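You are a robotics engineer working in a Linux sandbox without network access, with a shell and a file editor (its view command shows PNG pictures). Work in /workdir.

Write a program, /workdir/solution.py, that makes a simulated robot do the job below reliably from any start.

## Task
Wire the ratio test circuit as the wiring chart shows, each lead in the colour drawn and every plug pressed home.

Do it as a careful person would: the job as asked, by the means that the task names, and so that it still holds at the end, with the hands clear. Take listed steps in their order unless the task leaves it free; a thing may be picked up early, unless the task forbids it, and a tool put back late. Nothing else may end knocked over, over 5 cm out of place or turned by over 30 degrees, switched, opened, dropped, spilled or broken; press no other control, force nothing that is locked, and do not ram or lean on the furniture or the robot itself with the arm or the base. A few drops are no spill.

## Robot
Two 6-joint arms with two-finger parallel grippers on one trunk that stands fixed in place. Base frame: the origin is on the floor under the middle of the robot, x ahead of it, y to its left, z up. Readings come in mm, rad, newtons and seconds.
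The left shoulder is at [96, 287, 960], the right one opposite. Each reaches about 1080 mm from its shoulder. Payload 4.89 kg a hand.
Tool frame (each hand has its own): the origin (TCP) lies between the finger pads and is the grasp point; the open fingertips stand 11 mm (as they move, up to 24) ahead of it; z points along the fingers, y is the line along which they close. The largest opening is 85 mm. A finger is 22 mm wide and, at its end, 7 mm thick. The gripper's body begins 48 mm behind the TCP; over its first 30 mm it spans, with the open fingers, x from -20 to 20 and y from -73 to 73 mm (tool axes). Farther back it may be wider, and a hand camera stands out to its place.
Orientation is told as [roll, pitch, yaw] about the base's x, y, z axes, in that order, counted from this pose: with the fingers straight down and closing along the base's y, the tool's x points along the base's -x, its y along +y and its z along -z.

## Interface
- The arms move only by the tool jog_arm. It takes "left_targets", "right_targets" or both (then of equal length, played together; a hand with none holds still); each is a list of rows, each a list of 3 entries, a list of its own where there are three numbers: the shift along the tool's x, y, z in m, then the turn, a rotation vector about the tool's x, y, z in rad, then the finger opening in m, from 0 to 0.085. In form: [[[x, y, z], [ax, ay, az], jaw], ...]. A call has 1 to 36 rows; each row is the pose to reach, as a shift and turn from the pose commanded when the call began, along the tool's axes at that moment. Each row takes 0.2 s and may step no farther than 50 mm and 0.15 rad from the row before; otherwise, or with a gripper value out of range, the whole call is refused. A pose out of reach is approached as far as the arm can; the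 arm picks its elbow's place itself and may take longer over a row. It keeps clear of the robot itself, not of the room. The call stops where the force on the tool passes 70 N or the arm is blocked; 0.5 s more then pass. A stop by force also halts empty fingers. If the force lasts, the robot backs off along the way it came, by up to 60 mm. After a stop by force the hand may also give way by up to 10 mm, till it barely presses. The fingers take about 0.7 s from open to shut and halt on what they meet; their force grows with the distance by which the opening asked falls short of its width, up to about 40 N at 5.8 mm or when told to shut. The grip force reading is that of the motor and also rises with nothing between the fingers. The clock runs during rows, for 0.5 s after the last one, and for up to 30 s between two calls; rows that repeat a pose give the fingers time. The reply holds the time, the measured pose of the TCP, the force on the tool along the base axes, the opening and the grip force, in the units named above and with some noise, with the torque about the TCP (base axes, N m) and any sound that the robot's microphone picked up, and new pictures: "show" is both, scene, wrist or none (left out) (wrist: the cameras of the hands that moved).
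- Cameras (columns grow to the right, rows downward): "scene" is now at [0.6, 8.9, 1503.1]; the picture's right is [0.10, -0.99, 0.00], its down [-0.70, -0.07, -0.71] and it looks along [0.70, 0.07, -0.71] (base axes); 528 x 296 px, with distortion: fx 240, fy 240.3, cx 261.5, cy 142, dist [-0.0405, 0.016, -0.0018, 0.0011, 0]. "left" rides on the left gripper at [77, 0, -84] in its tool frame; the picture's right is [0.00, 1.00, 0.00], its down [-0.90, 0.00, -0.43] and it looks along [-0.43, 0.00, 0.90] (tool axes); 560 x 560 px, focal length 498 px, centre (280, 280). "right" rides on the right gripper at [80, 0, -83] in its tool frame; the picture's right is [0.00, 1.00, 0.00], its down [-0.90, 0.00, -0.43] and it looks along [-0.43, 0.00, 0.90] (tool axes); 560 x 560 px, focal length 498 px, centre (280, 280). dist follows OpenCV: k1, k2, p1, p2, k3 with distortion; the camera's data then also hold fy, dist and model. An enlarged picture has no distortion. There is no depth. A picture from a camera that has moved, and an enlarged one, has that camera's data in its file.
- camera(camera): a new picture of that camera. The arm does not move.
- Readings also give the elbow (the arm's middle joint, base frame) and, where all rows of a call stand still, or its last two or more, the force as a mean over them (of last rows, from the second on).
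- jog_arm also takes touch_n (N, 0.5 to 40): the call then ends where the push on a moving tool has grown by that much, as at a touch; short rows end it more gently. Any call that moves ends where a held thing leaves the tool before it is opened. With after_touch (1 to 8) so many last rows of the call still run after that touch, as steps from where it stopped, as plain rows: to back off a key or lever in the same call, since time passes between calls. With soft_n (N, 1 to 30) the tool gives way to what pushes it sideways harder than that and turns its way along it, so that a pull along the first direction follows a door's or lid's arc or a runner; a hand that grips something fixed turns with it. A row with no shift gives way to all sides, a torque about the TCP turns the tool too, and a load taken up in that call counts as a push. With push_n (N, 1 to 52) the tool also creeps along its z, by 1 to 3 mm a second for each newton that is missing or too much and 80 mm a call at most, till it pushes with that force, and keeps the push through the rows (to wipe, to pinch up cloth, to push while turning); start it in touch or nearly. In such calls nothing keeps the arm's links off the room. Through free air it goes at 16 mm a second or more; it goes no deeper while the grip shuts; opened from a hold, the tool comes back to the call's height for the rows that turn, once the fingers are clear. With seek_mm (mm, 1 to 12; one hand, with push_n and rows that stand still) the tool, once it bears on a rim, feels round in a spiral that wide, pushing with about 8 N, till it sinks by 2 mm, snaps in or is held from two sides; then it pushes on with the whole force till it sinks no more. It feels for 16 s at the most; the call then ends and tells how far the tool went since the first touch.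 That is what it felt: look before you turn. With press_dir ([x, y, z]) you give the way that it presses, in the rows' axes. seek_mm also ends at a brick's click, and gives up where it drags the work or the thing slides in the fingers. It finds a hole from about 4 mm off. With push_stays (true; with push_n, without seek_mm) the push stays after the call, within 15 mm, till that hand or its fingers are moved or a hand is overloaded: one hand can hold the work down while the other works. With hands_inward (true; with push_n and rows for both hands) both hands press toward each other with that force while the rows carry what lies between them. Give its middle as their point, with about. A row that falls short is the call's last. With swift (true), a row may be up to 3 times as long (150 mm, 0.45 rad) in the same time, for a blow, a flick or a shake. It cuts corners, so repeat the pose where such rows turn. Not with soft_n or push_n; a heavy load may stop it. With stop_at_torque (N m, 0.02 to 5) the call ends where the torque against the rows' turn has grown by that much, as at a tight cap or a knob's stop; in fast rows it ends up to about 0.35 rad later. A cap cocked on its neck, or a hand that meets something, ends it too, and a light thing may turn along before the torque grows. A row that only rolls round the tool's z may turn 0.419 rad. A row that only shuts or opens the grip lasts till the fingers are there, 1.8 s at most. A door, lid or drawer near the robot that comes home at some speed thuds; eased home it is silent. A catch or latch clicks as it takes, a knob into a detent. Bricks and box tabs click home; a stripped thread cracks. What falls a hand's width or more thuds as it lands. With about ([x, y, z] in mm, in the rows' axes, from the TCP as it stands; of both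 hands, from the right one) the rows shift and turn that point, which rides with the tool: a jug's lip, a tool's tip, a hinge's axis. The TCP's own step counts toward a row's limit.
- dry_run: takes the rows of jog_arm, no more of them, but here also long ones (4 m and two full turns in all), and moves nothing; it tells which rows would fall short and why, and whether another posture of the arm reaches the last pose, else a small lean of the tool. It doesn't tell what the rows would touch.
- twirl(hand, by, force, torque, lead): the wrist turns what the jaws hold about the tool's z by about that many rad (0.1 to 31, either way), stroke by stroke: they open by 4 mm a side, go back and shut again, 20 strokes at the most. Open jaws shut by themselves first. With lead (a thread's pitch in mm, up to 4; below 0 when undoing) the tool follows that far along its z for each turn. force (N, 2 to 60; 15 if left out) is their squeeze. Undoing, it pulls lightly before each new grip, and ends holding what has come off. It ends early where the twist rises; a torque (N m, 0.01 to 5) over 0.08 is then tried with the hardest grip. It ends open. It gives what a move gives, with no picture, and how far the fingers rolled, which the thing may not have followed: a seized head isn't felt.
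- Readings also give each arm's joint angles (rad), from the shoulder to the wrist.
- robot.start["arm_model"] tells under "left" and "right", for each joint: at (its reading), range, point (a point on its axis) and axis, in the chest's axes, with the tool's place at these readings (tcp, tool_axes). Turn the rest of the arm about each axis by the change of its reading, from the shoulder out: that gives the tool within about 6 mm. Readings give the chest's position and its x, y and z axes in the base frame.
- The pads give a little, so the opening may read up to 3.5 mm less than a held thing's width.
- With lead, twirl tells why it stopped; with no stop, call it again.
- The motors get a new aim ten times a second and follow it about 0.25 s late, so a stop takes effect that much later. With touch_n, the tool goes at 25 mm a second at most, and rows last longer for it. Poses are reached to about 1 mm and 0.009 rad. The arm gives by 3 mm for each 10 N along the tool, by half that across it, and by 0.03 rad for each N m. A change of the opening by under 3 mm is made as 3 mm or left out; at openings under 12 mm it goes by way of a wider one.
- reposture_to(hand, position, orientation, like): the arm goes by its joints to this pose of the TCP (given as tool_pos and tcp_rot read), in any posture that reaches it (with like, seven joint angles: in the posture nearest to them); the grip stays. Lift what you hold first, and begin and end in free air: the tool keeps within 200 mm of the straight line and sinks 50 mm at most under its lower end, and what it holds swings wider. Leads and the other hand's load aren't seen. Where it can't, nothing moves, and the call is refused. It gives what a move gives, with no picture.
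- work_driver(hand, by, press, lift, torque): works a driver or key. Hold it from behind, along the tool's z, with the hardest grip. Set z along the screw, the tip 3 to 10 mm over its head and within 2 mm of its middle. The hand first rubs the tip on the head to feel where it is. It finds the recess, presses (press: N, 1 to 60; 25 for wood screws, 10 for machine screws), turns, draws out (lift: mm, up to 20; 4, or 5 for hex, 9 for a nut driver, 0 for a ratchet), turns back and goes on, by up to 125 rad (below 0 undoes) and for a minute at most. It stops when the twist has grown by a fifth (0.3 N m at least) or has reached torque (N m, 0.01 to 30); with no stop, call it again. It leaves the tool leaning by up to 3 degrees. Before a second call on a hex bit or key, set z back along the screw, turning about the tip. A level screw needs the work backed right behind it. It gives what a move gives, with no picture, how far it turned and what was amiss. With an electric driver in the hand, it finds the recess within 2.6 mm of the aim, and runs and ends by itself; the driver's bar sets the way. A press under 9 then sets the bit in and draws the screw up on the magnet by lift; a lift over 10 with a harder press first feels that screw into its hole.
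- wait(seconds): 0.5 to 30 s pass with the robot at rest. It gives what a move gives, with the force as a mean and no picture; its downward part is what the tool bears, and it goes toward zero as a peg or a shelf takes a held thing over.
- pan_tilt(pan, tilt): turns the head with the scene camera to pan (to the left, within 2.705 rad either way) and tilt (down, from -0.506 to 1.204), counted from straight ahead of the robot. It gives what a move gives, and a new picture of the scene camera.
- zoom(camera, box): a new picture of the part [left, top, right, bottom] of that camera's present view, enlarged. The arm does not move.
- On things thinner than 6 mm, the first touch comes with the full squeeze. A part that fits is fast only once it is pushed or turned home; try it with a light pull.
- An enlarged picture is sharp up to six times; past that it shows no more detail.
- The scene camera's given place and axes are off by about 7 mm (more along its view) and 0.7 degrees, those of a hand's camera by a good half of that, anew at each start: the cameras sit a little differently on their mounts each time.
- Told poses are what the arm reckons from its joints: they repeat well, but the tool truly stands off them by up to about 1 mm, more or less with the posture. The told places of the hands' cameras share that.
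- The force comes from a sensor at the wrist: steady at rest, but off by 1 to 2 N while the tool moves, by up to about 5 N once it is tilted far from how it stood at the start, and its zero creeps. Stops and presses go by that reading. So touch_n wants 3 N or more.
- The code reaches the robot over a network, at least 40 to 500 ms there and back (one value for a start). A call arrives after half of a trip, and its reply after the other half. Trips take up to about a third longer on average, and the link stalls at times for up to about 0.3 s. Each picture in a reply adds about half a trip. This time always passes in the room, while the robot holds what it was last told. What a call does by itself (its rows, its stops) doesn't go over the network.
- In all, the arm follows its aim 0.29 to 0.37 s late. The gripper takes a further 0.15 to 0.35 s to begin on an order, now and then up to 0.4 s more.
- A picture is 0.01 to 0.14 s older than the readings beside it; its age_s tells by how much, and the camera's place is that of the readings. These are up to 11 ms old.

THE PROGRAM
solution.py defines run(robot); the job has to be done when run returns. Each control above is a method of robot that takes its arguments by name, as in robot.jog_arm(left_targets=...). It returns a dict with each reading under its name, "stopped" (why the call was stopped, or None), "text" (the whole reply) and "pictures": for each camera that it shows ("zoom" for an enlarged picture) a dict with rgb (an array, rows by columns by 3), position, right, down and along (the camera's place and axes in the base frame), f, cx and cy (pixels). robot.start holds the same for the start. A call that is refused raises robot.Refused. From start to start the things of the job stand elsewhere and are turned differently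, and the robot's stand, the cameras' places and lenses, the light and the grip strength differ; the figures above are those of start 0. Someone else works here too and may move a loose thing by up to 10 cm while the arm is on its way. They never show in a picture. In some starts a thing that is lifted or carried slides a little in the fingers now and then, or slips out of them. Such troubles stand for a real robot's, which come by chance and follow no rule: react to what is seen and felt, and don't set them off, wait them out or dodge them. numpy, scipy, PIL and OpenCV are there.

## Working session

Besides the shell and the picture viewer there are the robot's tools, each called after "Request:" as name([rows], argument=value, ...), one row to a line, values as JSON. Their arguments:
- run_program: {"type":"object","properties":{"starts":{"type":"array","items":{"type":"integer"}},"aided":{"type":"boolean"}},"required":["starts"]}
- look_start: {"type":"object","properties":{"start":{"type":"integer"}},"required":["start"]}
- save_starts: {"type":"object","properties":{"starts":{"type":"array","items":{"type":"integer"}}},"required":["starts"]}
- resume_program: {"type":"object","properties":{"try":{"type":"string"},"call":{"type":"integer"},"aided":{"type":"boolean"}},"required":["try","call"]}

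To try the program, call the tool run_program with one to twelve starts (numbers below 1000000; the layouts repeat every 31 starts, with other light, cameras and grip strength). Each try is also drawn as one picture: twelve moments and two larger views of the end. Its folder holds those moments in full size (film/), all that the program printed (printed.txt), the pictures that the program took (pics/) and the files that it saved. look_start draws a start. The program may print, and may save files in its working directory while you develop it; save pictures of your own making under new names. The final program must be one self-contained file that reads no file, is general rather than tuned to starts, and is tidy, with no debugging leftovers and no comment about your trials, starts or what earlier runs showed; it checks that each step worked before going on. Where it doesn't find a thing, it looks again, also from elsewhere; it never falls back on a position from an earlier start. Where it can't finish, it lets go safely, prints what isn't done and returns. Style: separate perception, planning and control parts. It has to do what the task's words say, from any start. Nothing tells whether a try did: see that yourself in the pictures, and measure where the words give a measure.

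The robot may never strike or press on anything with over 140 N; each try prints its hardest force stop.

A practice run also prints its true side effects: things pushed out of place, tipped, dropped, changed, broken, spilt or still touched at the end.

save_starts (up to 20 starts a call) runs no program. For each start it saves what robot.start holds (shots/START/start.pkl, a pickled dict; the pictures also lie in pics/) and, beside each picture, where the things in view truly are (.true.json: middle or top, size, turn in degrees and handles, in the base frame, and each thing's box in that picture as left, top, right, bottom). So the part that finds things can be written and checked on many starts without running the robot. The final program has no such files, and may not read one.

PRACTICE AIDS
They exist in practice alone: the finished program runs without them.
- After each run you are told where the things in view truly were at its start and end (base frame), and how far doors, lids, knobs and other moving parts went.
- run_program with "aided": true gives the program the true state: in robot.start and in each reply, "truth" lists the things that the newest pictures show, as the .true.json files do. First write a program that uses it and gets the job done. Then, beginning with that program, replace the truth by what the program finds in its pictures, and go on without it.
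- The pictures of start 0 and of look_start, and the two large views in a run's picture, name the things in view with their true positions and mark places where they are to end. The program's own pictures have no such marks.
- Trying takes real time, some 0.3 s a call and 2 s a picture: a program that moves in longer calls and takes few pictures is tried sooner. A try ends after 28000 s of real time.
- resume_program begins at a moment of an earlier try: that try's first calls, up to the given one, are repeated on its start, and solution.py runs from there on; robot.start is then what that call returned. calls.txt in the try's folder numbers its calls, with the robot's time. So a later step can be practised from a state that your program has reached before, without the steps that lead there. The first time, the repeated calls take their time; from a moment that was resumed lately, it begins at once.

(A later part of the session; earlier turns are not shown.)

View /workdir/tmp/a.png

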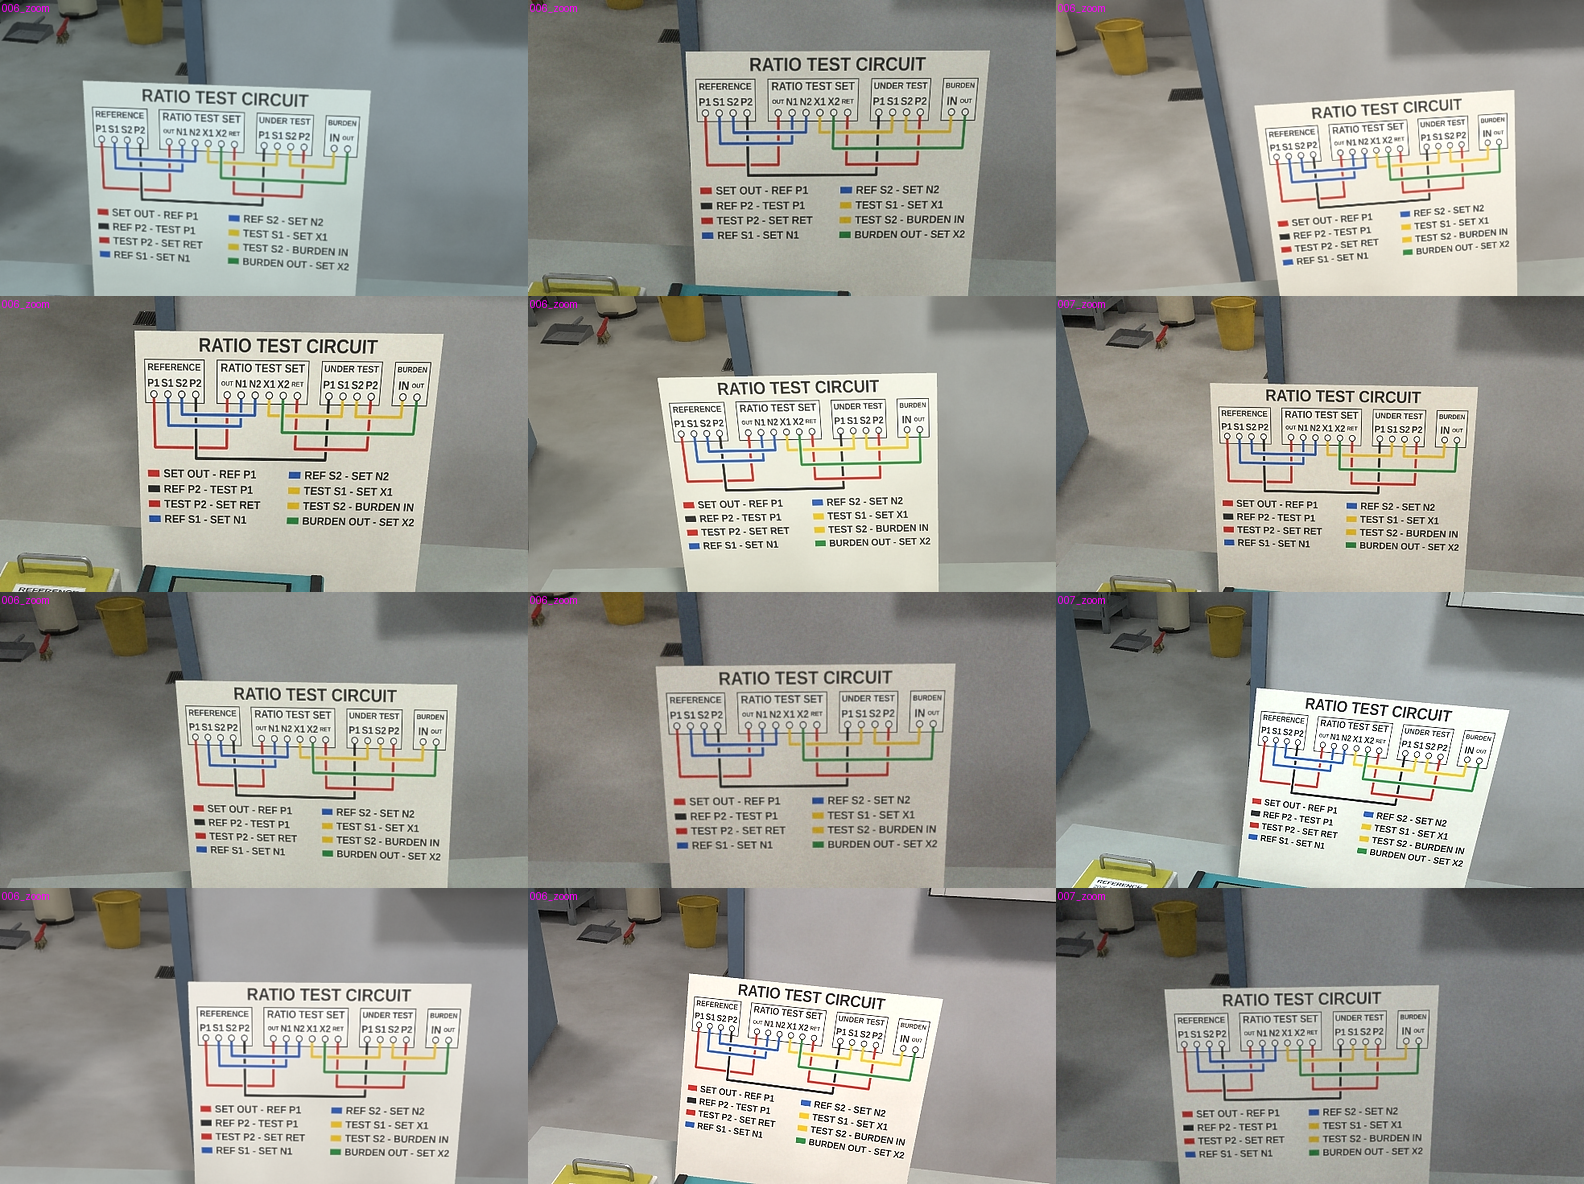

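View /workdir/tmp/b.png

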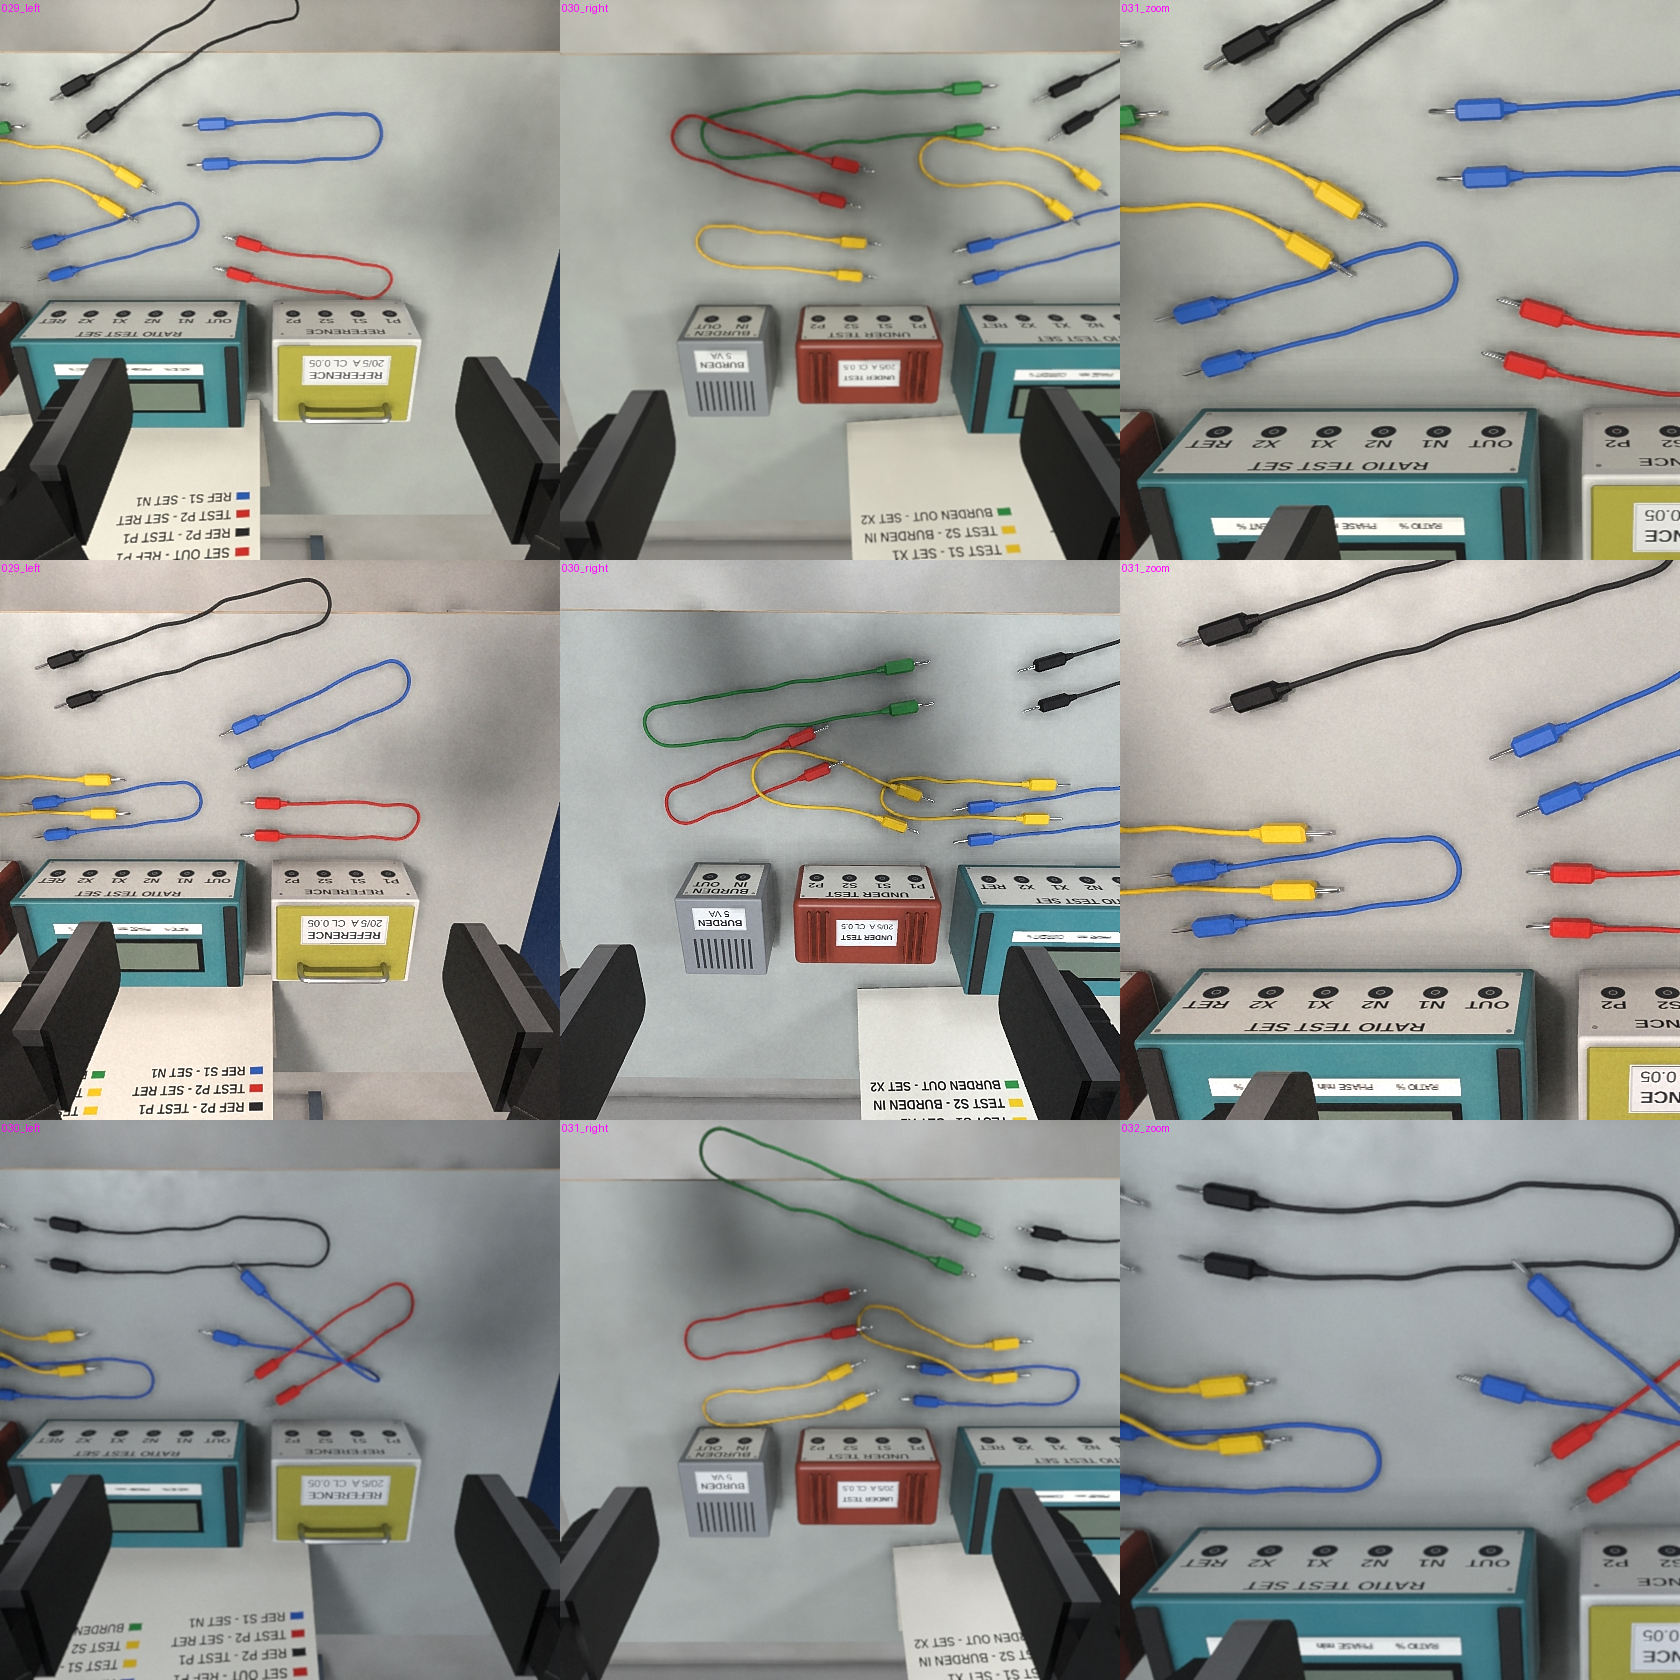

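```bash
cd /workdir && ls && ls src exp runs && cat src/00_base.py src/10_camera.py
```

```text
exp
mont.py
pics
runs
shots
solution.py
src
start0
tmp
exp:
e1.py
e2.py
e3.py
lib.py
m1.py
rec.py
t1.py

runs:
002_start1
003_start0
004_start0
005_start0
006_start0
006_start31
007_start0
007_start1
007_start10
007_start11
007_start2
007_start3
007_start4
007_start5
007_start6
007_start7
007_start8
007_start9

src:
00_base.py
10_camera.py
30_reach.py
50_arm.py
"""Wire the ratio test circuit as the wiring chart shows.

The file has three parts: perception (pictures -> sockets, chart, plugs, cords),
planning (which plug next, and how to take it) and control (the arms and the job's loop).
Lengths are in mm, angles in rad, forces in N, places in the robot's base frame.
"""
import itertools
import math
from dataclasses import dataclass, field

import cv2
import numpy as np
from scipy import ndimage
from scipy.optimize import least_squares
from scipy.sparse import csr_matrix
from scipy.sparse.csgraph import dijkstra
from scipy.spatial.transform import Rotation

# ======================================================================================
# Sizes of the parts, and geometry
# ======================================================================================

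HANDS = ("left", "right")
SIDE = {"left": 1.0, "right": -1.0}
UP = np.array([0.0, 0.0, 1.0])
DEG = math.pi / 180

SOCKET_COUNTS = (4, 6, 4, 2)        # per instrument, from left to right as on the chart
SOCKET_PITCH = 40.0
SOCKET_DISC = 18.0                  # diameter of the dark disc round a socket
SOCKET_HEIGHT = 40.0                # above the bench

# A plug's place is the middle of its body's front face; its own x axis runs along the pin.
BODY_LENGTH = 32.0
BODY_HALF = 6.5
CHAMFER = 2.0
PIN_LENGTH = 18.0
TAIL_END = 41.0                     # the strain relief ends this far behind the front face
CORD_RADIUS = 2.0


def unit(v):
    return np.asarray(v, float) / np.linalg.norm(v)


def wrap(angle):
    return (angle + math.pi) % (2 * math.pi) - math.pi


def heading(yaw):
    return np.array([math.cos(yaw), math.sin(yaw), 0.0])


def turn(axis, angle):
    """Rotation matrix about the x (0), y (1) or z (2) axis."""
    c, s = math.cos(angle), math.sin(angle)
    i, j = (axis + 1) % 3, (axis + 2) % 3
    m = np.eye(3)
    m[i, i], m[i, j], m[j, i], m[j, j] = c, -s, s, c
    return m


TOOL_DOWN = np.diag([-1.0, 1.0, -1.0])


@dataclass
class Pose:
    """A hand's pose: yaw is where its camera faces, tilt leans the fingertips forward,
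    roll leans them to the left."""
    pos: np.ndarray
    yaw: float = 0.0
    tilt: float = 0.0
    roll: float = 0.0

    def __post_init__(self):
        self.pos = np.array(self.pos, float)

    @property
    def axes(self):
        return turn(2, self.yaw) @ turn(0, self.roll) @ turn(1, -self.tilt) @ TOOL_DOWN

    @staticmethod
    def from_axes(pos, axes):
        yaw, roll, pitch = Rotation.from_matrix(axes @ TOOL_DOWN).as_euler("ZXY")
        return Pose(pos, yaw, -pitch, roll)

    def shifted(self, shift):
        return Pose(self.pos + shift, self.yaw, self.tilt, self.roll)

    def to_base(self, points):
        return self.pos + np.asarray(points, float) @ self.axes.T

    def placing(self, tool_point, place):
        """The pose with these angles that puts a point of the tool at a place."""
        return Pose(place - self.axes @ tool_point, self.yaw, self.tilt, self.roll)


def box_corners(xs, ys, zs):
    return np.array(list(itertools.product(xs, ys, zs)), float)


# ======================================================================================
# Perception: cameras and sockets
# ======================================================================================

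class View:
    """A picture with its camera; mount corrects the camera's told place (mm) and axes (rad)."""

    def __init__(self, picture, mount=None):
        self.rgb = np.ascontiguousarray(picture["rgb"])
        self.f, self.centre = float(picture["f"]), np.array([picture["cx"], picture["cy"]], float)
        self.told_pos = np.array(picture["position"], float)
        axes = np.column_stack([picture[k] for k in ("right", "down", "along")])
        self.told_axes = Rotation.from_matrix(axes).as_matrix()
        self.set_mount(np.zeros(6) if mount is None else mount)

    def set_mount(self, mount):
        self.pos = self.told_pos + self.told_axes @ mount[:3]
        self.axes = self.told_axes @ Rotation.from_rotvec(mount[3:]).as_matrix()

    def project(self, points):
        q = (np.asarray(points, float) - self.pos) @ self.axes
        return q[..., :2] / np.maximum(q[..., 2:], 1.0) * self.f + self.centre

    def rays(self, pixels):
        q = (np.asarray(pixels, float) - self.centre) / self.f
        return np.concatenate([q, np.ones_like(q[..., :1])], -1) @ self.axes.T

    def on_plane(self, pixels, point, normal=UP):
        rays = self.rays(pixels)
        return self.pos + rays * (((point - self.pos) @ normal) / (rays @ normal))[..., None]

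    def scale(self, point):
        """Pixels per mm at a place."""
        return self.f / ((point - self.pos) @ self.axes[:, 2])

    def shows(self, pixels, margin=0):
        size = np.array(self.rgb.shape[1::-1]) - 1
        return np.all((pixels >= margin) & (pixels <= size - margin), -1)


def sample(image, pixels, outside=0):
    """Values of an image at an array (rows x columns x 2) of sub-pixel places."""
    pixels = np.asarray(pixels, np.float32)
    return cv2.remap(image, pixels[..., 0], pixels[..., 1], cv2.INTER_LINEAR,
                     borderMode=cv2.BORDER_CONSTANT, borderValue=outside)


def brightness(rgb):
    return rgb.astype(np.float32).mean(2)


def disc_outline(grey, ellipse):
    """Refits a dark ellipse to where its edge is half as bright; None if it is no clean disc."""
    (u, v), (a, b), angle = ellipse
    t = np.linspace(0, 2 * math.pi, 48, endpoint=False)
    rim = np.column_stack([a / 2 * np.cos(t), b / 2 * np.sin(t)]) @ turn(2, angle * DEG)[:2, :2].T
    radii = np.linspace(0.6, 1.36, 39)
    profiles = sample(grey, (u, v) + rim[:, None] * radii[None, :, None])
    dark, light = np.median(profiles[:, :5]), np.median(profiles[:, -5:])
    over = profiles - (dark + light) / 2
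    first = np.argmax(over > 0, 1)
    rows = np.nonzero(first > 4)[0]
    if dark > 0.6 * light or len(rows) < 40:
        return None
    before, after = over[rows, first[rows] - 1], over[rows, first[rows]]
    edge = radii[first[rows]] - (radii[1] - radii[0]) * after / (after - before)
    clean = np.abs(edge - np.median(edge)) < 0.05 + 1.0 / a
    if clean.sum() < 40:
        return None
    return cv2.fitEllipse(((u, v) + rim[rows[clean]] * edge[clean, None]).astype(np.float32))


def find_discs(view, smallest=9, largest=70):
    """The sockets' dark discs in a picture, as rows of column, row and long diameter."""
    grey = cv2.GaussianBlur(brightness(view.rgb), (0, 0), 0.6)
    ground = cv2.morphologyEx(grey, cv2.MORPH_CLOSE, np.ones((largest, largest), np.uint8))
    discs = []
    for level in (0.5, 0.62):
        dark = (grey < level * ground).astype(np.uint8)
        for contour in cv2.findContours(dark, cv2.RETR_LIST, cv2.CHAIN_APPROX_NONE)[0]:
            if len(contour) < 2 * smallest:
                continue
            centre, (a, b), angle = cv2.fitEllipse(contour)
            if not (smallest <= b <= largest and a > 0.35 * b and view.shows(np.array(centre), 0.7 * b)):
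                continue
            if abs(cv2.contourArea(contour) / (math.pi * a * b / 4) - 1) > 0.08:
                continue
            if any(math.dist(centre, d[:2]) < d[2] / 2 for d in discs):
                continue
            fitted = disc_outline(grey, (centre, (a + 1, b + 1), angle))
            if fitted is not None:
                discs.append((*fitted[0], fitted[1][1]))
    return np.array(discs).reshape(-1, 3)


def rough_sockets(view):
    """Places of the sockets in one picture: their even spacing in a level row gives the range."""
    discs = find_discs(view)
    rays = view.rays(discs[:, :2])
    pairs = []
    for i, j in itertools.combinations(range(len(discs)), 2):
        if max(rays[i, 2], rays[j, 2]) > -0.2:
            continue
        drop = SOCKET_PITCH / np.linalg.norm(rays[i] / rays[i, 2] - rays[j] / rays[j, 2])
        sizes = discs[[i, j], 2] * drop / -rays[[i, j], 2] / view.f
        if np.all(np.abs(sizes / SOCKET_DISC - 1.04) < 0.2):
            pairs.append((i, j, drop))
    if len(pairs) < 2:
        return np.zeros((0, 3))
    drops = np.array([p[2] for p in pairs])
    usual = max(drops, key=lambda d: np.sum(np.abs(drops / d - 1) < 0.03))
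    pairs = [p for p in pairs if abs(p[2] / usual - 1) < 0.05]
    members = sorted({k for p in pairs for k in p[:2]})
    return view.on_plane(discs[members, :2], view.pos - UP * np.mean([p[2] for p in pairs]))


@dataclass
class Instrument:
    """A box with a level row of sockets on its front; yaw is the way that a plug goes in."""
    centre: np.ndarray
    yaw: float
    count: int

    def sockets(self):
        steps = (self.count - 1) / 2 - np.arange(self.count)
        return self.centre + np.outer(steps * SOCKET_PITCH, heading(self.yaw + math.pi / 2))

    def to_local(self, points):
        return (points - self.centre) @ turn(2, self.yaw)

    def to_base(self, points):
        return self.centre + points @ turn(2, self.yaw).T


def group_sockets(points):
    """The instruments, from left to right, that these socket places make up."""
    merged = []
    for p in sorted(points, key=lambda p: -p[1]):
        if merged and abs(np.mean(merged[-1], 0)[1] - p[1]) < SOCKET_PITCH / 2:
            merged[-1].append(p)
        else:
            merged.append([p])
    rows = []
    for p in (np.mean(m, 0) for m in merged):
        if rows and abs(rows[-1][-1][1] - p[1]) < 1.4 * SOCKET_PITCH:
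            rows[-1].append(p)
        else:
            rows.append([p])
    rows = [np.array(row) for row in rows if len(row) > 1]
    return [Instrument(row.mean(0), math.atan2(*(row[0] - row[-1])[1::-1]) - math.pi / 2, len(row))
            for row in rows]


def all_sockets(instruments):
    return np.vstack([instrument.sockets() for instrument in instruments])


def disc_centres(view, instruments):
    """Where the middles of the discs' outlines fall in a picture, with perspective."""
    t = np.arange(8) * math.pi / 4
    rim = SOCKET_DISC / 2 * np.column_stack([0 * t, np.cos(t), np.sin(t)])
    centres = []
    for instrument in instruments:
        sockets = instrument.sockets()
        mean = view.project(sockets[:, None] + rim @ turn(2, instrument.yaw).T).mean(1)
        centres.append(2 * mean - view.project(sockets))
    return np.vstack(centres)


def calibrate(views, instruments, mount):
    """Adjusts one hand's camera mount and the instruments' places together, so that they explain
    the discs in all views. Gives both, the error in pixels and how often each socket was seen."""
    found = [find_discs(view) for view in views]
    start = np.concatenate([mount] + [np.r_[i.centre, i.yaw] for i in instruments])
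    spread = np.r_[[6.0] * 3, [0.01] * 3, [10.0, 10.0, 10.0, 0.1] * len(instruments)]

    def unpack(x):
        for view in views:
            view.set_mount(x[:6])
        return [Instrument(p[:3], p[3], i.count) for p, i in zip(x[6:].reshape(-1, 4), instruments)]

    def match(x, reach):
        model, matches = unpack(x), []
        for view, discs in zip(views, found):
            gaps = np.linalg.norm(discs[:, None, :2] - disc_centres(view, model), axis=2)
            scales = np.maximum(view.scale(all_sockets(model)), 1e-6)
            nearest = gaps.argmin(1)
            good = ((gaps.min(1) < reach * scales[nearest])
                    & (np.abs(discs[:, 2] / scales[nearest] / SOCKET_DISC - 1.05) < 0.22))
            matches.append((nearest[good], discs[good, :2]))
        return matches

    def errors(x, matches):
        model = unpack(x)
        seen = [(disc_centres(view, model)[ids] - pixels).ravel()
                for view, (ids, pixels) in zip(views, matches)]
        level = np.diff([i.centre[2] for i in model])
        return np.concatenate(seen + [0.3 * level, 0.3 * (x - start) / spread])

    x = start
    for reach in (16.0, 4.0):
        matches = match(x, reach)
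        fit = least_squares(errors, x, args=(matches,), x_scale=spread, loss="soft_l1", f_scale=0.5)
        x = fit.x
    ids = np.concatenate([m[0] for m in matches])
    error = np.sqrt(np.mean(fit.fun[:2 * len(ids)] ** 2)) if len(ids) else math.inf
    return x[:6], unpack(x), error, np.bincount(ids, minlength=sum(i.count for i in instruments))
```

```bash
cd /workdir && cat src/30_reach.py src/50_arm.py exp/rec.py exp/e3.py mont.py
```

```text
# ======================================================================================
# Planning: what an arm reaches
# ======================================================================================

ARM_BASE = {"left": np.array([60.0, 420.0, 960.0]), "right": np.array([60.0, -420.0, 960.0])}
ARM_OFFSET = 133.5                  # of the wrist from the arm's plane
WRIST_LINK = 100.0
TOOL_LENGTH = 242.0
ARM_STRETCH = 803.0                 # shoulder to wrist, with the elbow still a little bent
WRIST_TURN = 163 * DEG              # the last joint's range, less a margin


def arm_posture(hand, pose):
    """The arm's bearing, its stretch and the angle of its last joint at a pose."""
    axes = pose.axes
    wrist = pose.pos - TOOL_LENGTH * axes[:, 2] - ARM_BASE[hand]
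    radius = max(math.hypot(*wrist[:2]), ARM_OFFSET)
    bearing = math.atan2(wrist[1], wrist[0]) + SIDE[hand] * math.asin(ARM_OFFSET / radius)
    normal = heading(bearing + math.pi / 2)
    link = unit(np.cross(axes[:, 2], normal))
    inner = wrist - WRIST_LINK * link
    stretch = np.linalg.norm(inner - normal * (inner @ normal))
    return bearing, stretch, math.atan2(-link @ axes[:, 1], -link @ axes[:, 0])


def reachable_yaw(hand, pose):
    """The pose's yaw, unwrapped so that the last joint need not pass its stop to get there."""
    bearing, _, joint = arm_posture(hand, pose)
    return bearing + joint + wrap(pose.yaw - bearing - joint)


def reaches(hand, pose):
    _, stretch, joint = arm_posture(hand, pose)
    return 250.0 < stretch < ARM_STRETCH and abs(joint) < WRIST_TURN


# ======================================================================================
# Control: the arms
# ======================================================================================

class Arms:
    """Moves the hands to poses in the base frame and keeps the latest readings."""
    OPEN = 85.0
    MAX_ROWS = 36

    def __init__(self, robot):
        self.robot = robot
        self.readings = dict(robot.start)
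        self.aim = {hand: self.pose(hand) for hand in HANDS}
        self.jaw = {hand: min(self.opening(hand), self.OPEN) for hand in HANDS}
        self.mount = {hand: np.zeros(6) for hand in HANDS}
        self.heard = ""

    def pose(self, hand):
        axes = Rotation.from_euler("xyz", self.readings[hand + "_tcp_rot"]).as_matrix() @ TOOL_DOWN
        pose = Pose.from_axes(self.readings[hand + "_tool_pos"], axes)
        pose.yaw = reachable_yaw(hand, pose)
        return pose

    def force(self, hand):
        return np.array(self.readings[hand + "_contact_force"], float)

    def opening(self, hand):
        return float(self.readings[hand + "_opening"])

    def _rows(self, hand, path, step):
        """Rows through the poses of a path, as shifts and turns from the present aim."""
        start = last = self.aim[hand]
        rows = []
        for pose in path:
            a = np.r_[last.pos, last.yaw, last.tilt, last.roll]
            b = np.r_[pose.pos, reachable_yaw(hand, pose), pose.tilt, pose.roll]
            n = max(1, math.ceil(np.linalg.norm((b - a)[:3]) / step),
                    math.ceil(np.linalg.norm((b - a)[3:]) / 0.135))
            for k in range(1, n + 1):
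                v = a + (b - a) * k / n
                last = Pose(v[:3], *v[3:])
                rows.append(last)
        return rows or [start]

    def _targets(self, hand, poses):
        start = self.aim[hand]
        return [[((pose.pos - start.pos) @ start.axes / 1000).tolist(),
                 Rotation.from_matrix(start.axes.T @ pose.axes).as_rotvec().tolist(),
                 self.jaw[hand] / 1000] for pose in poses]

    def move_both(self, paths, step=45.0, hold=0, loaded=False, **options):
        """Plays a path for each hand given. Returns why it was stopped, or None.
        Unless the tool is loaded, the known aim is drawn toward the measured pose."""
        rows = {hand: self._rows(hand, path, step) for hand, path in paths.items()}
        count = max(map(len, rows.values())) + hold
        rows = {hand: r + r[-1:] * (count - len(r)) for hand, r in rows.items()}
        self.heard = ""
        for first in range(0, count, self.MAX_ROWS):
            part = {hand: r[first:first + self.MAX_ROWS] for hand, r in rows.items()}
            targets = {hand + "_targets": self._targets(hand, poses) for hand, poses in part.items()}
            reply = self.robot.jog_arm(**targets, **options)
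            self.readings.update(reply)
            self.heard += " ".join(line for line in reply["text"].splitlines() if line.startswith("heard"))
            for hand, poses in part.items():
                self.aim[hand] = self._blend(poses[-1], self.pose(hand), reply["stopped"], loaded)
            if reply["stopped"]:
                return reply["stopped"]
        return None

    @staticmethod
    def _blend(aim, measured, stopped, loaded):
        gap = measured.pos - aim.pos
        turns = wrap(np.array([measured.yaw - aim.yaw, measured.tilt - aim.tilt, measured.roll - aim.roll]))
        if stopped:
            share = 1.0
        elif loaded:
            share = 0.0
        else:
            share = 1.0 if np.linalg.norm(gap) > 2.0 or np.abs(turns).max() > 0.015 else 0.3
        return Pose(aim.pos + share * gap, *(np.array([aim.yaw, aim.tilt, aim.roll]) + share * turns))

    def move(self, hand, *path, jaw=None, **options):
        if jaw is not None:
            self.jaw[hand] = jaw
        return self.move_both({hand: path}, **options)

    def grip(self, hand, jaw, loaded=True):
        """Moves the fingers alone and gives the opening that they reach."""
        self.move(hand, self.aim[hand], jaw=jaw, hold=1, loaded=loaded)
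        return self.opening(hand)

    def view(self, hand, box=None):
        """A picture of a hand's camera, or of a part of its view."""
        if box is None:
            picture = self.robot.camera(camera=hand)["pictures"][hand]
        else:
            picture = self.robot.zoom(camera=hand, box=[int(v) for v in box])["pictures"]["zoom"]
        return View(picture, self.mount[hand])



import pickle as _pk, time as _time, traceback as _tb
class _Rec:
    """dev only: logs calls and replies (without pixels)"""
    def __init__(s, robot):
        s.r=robot; s.start=robot.start; s.Refused=robot.Refused; s.log=[('start',{},s._strip(robot.start))]; s.t=0; s.n=0
    def _strip(s,r):
        d={k:v for k,v in r.items() if k!='pictures'}
        d['pictures']={k:{a:b for a,b in v.items() if a!='rgb'} for k,v in (r.get('pictures') or {}).items()}
        return d
    def __getattr__(s,name):
        f=getattr(s.r,name)
        def g(**kw):
            s.n+=1
            try: r=f(**kw)
            except s.Refused as e:
                s.log.append((name,kw,{'refused':str(e)})); print('REFUSED',name,e); raise
            s.log.append((name,kw,s._strip(r))); s.t=r.get('t',s.t)
            if s.n%20==0: s.save()
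            return r
        return g
    def save(s): _pk.dump(s.log,open('rec.pkl','wb'))
np.set_printoptions(precision=2,suppress=True,linewidth=200)
def look_at(target, distance, yaw, tilt):
    p=Pose([0,0,0],yaw,tilt)
    return p.placing(np.array([77,0,-84.])+distance*np.array([-0.34,0,0.94]),target)
def run(robot):
    robot=_Rec(robot); A=Arms(robot)
    A.move_both({h:[Pose([500,220*SIDE[h],1050],0,25*DEG)] for h in HANDS})
    V={h:[A.view(h)] for h in HANDS}
    pts=[rough_sockets(V[h][0]) for h in HANDS]
    ins=group_sockets(np.vstack(pts)); print(ins)
    if tuple(i.count for i in ins)!=SOCKET_COUNTS: print(pts); robot.save(); return
    S=all_sockets(ins)
    mid=S.mean(0)
    A.move_both({h:[Pose([450,450*SIDE[h],1100],0,0)] for h in HANDS})
    sc=View(robot.camera(camera='scene')['pictures']['scene'])
    px=sc.project([mid+[130,y,z] for y in(-260,300) for z in (100,480)])
    box=np.r_[np.maximum(px.min(0),0),px.max(0)].astype(int).tolist()
    robot.zoom(camera='scene',box=box)
    span={'left':(S[0],S[np.argmin(abs(S[:,1]+20))]),'right':(S[np.argmin(abs(S[:,1]-20))],S[-1])}
    for share,dist,yaw,tilt in ((.12,270,-25,25),(.2,230,20,35),(.45,300,0,5),(.55,230,-20,35),(.85,260,25,20),(.9,230,-5,15)):
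        P={h:[look_at(span[h][0]+share*(span[h][1]-span[h][0]),dist,yaw*DEG,tilt*DEG)] for h in HANDS}
        st=A.move_both(P)
        for h in HANDS:
            V[h].append(A.view(h))
            q=A.pose(h); print(h,P[h][0].pos,q.pos-P[h][0].pos,np.array(arm_posture(h,q)),A.readings[h+'_joint angles'],st)
    for h in HANDS:
        m,I,e,n=calibrate(V[h],ins,np.zeros(6)); A.mount[h]=m
        print(h,m[:3],m[3:]/DEG,e,n)
        for i in I: print('   ',i.centre,round(i.yaw/DEG,2))
    st=A.move_both({h:[Pose([mid[0]-228,mid[1]+230*SIDE[h],mid[2]+450],0,0)] for h in HANDS}); print(st)
    for h in HANDS: A.view(h)
    A.view('left',[0,60,330,390])
    robot.save()
import sys
from PIL import Image, ImageDraw
def mont(files,out,cols=3,scale=1.0,label=True):
    ims=[Image.open(f).convert('RGB') for f in files]
    if scale!=1: ims=[m.resize((int(m.width*scale),int(m.height*scale)),Image.LANCZOS) for m in ims]
    w=max(m.width for m in ims);h=max(m.height for m in ims)
    rows=(len(ims)+cols-1)//cols
    W=Image.new('RGB',(w*cols,h*rows))
    d=ImageDraw.Draw(W)
    for i,m in enumerate(ims):
        W.paste(m,((i%cols)*w,(i//cols)*h))
        if label: d.text(((i%cols)*w+2,(i//cols)*h+2),files[i].split('/')[-1][:-4],fill=(255,0,255))
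    W.save(out)
if __name__=='__main__':
    mont(sys.argv[4:],sys.argv[1],int(sys.argv[2]),float(sys.argv[3]))
```

```bash
cd /workdir && ls runs/007_start0 runs/007_start0/pics | head -80; python3 - <<'E'
import glob
for s in (0,7,11):
    print(sorted(glob.glob(f'runs/007_start{s}/pics/*.png'))[-3:])
E
python3 mont.py tmp/a.png 4 0.8 $(for s in 0 1 2 3; do ls runs/007_start$s/pics/*.png | tail -3 | head -2; done)
```

```text
runs/007_start0:
calls.txt
film
film.png
pics
printed.txt
rec.pkl
solution.py

runs/007_start0/pics:
000_left.json
000_left.png
000_right.json
000_right.png
000_scene.json
000_scene.png
002_left.json
002_left.png
003_right.json
003_right.png
005_scene.json
005_scene.png
006_zoom.json
006_zoom.png
008_left.json
008_left.png
009_right.json
009_right.png
012_left.json
012_left.png
013_right.json
013_right.png
015_left.json
015_left.png
016_right.json
016_right.png
018_left.json
018_left.png
019_right.json
019_right.png
022_left.json
022_left.png
023_right.json
023_right.png
025_left.json
025_left.png
026_right.json
026_right.png
029_left.json
029_left.png
030_right.json
030_right.png
031_zoom.json
031_zoom.png
['runs/007_start0/pics/029_left.png', 'runs/007_start0/pics/030_right.png', 'runs/007_start0/pics/031_zoom.png']
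['runs/007_start7/pics/029_left.png', 'runs/007_start7/pics/030_right.png', 'runs/007_start7/pics/031_zoom.png']
['runs/007_start11/pics/030_left.png', 'runs/007_start11/pics/031_right.png', 'runs/007_start11/pics/032_zoom.png']
```

View /workdir/tmp/a.png

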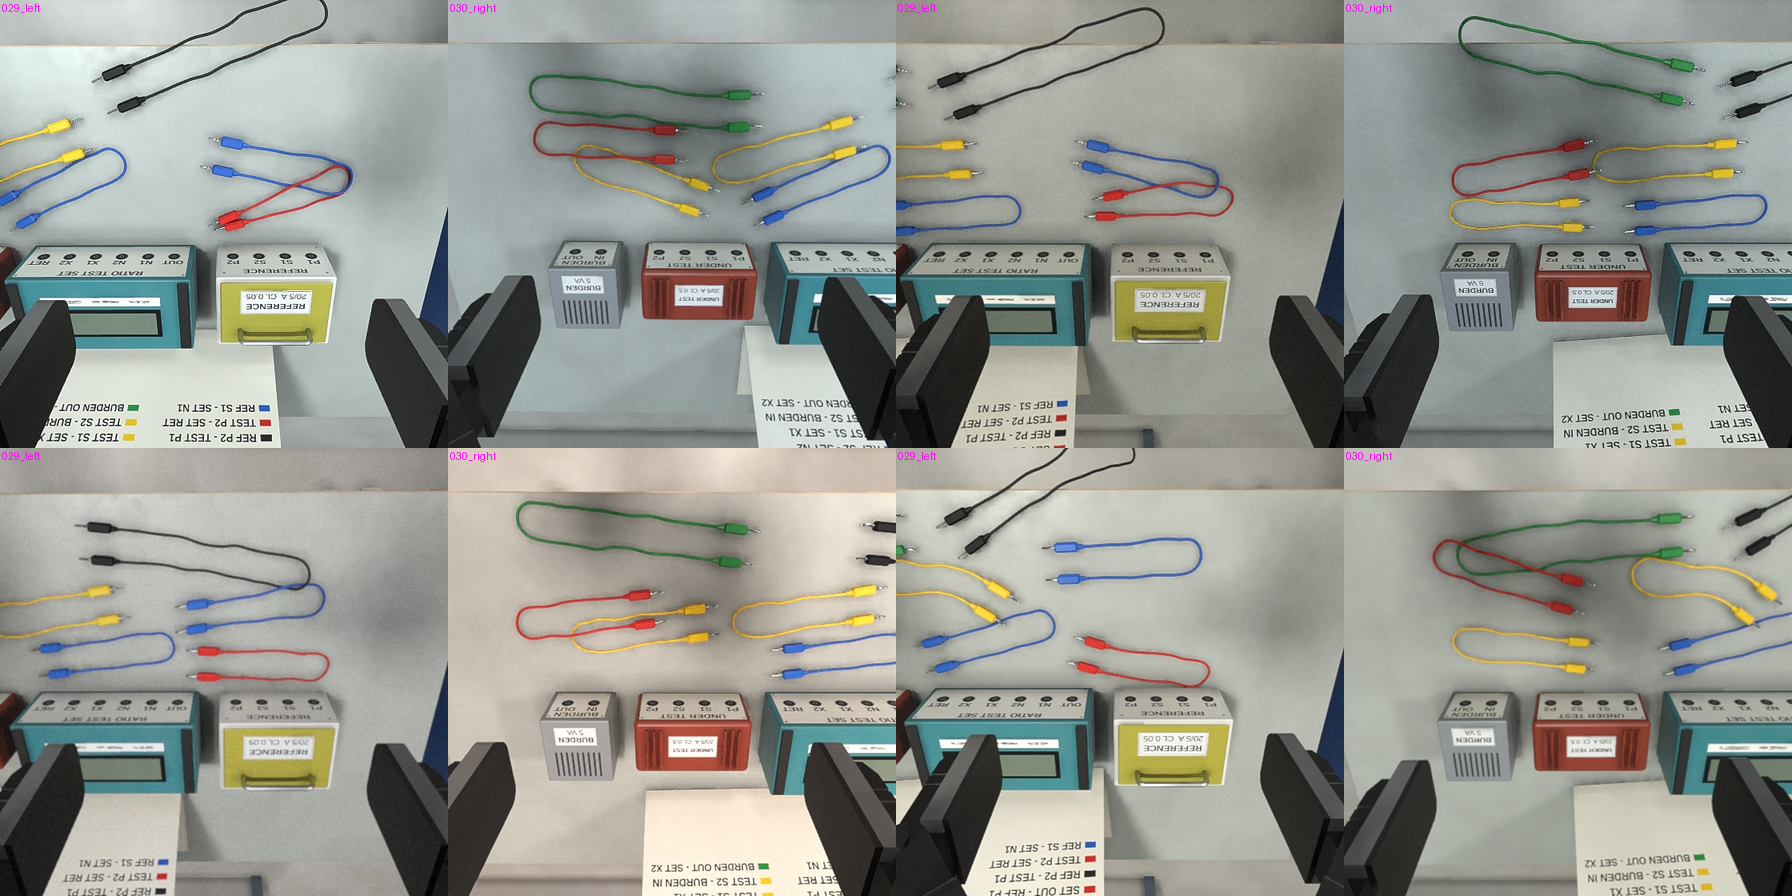

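```bash
cd /workdir && python3 mont.py tmp/a.png 4 0.8 $(for s in 4 5 6 7 8 9 10 11; do ls runs/007_start$s/pics/*.png | tail -3 | head -2; done); python3 mont.py tmp/b.png 4 0.75 $(for s in 0 1 2 3 4 5 6 7 8 9 10 11; do ls runs/007_start$s/pics/*zoom.png | head -1; done); cat runs/007_start0/pics/006_zoom.json
```

```text
{"position": [0.7, 8.9, 1503.1], "right": [0.1019, -0.9948, 0.0], "down": [-0.7041, -0.0721, -0.7064], "along": [0.7027, 0.072, -0.7078], "f": 784.0, "cx": 274.4, "cy": 469.1, "age_s": 0.101}
```

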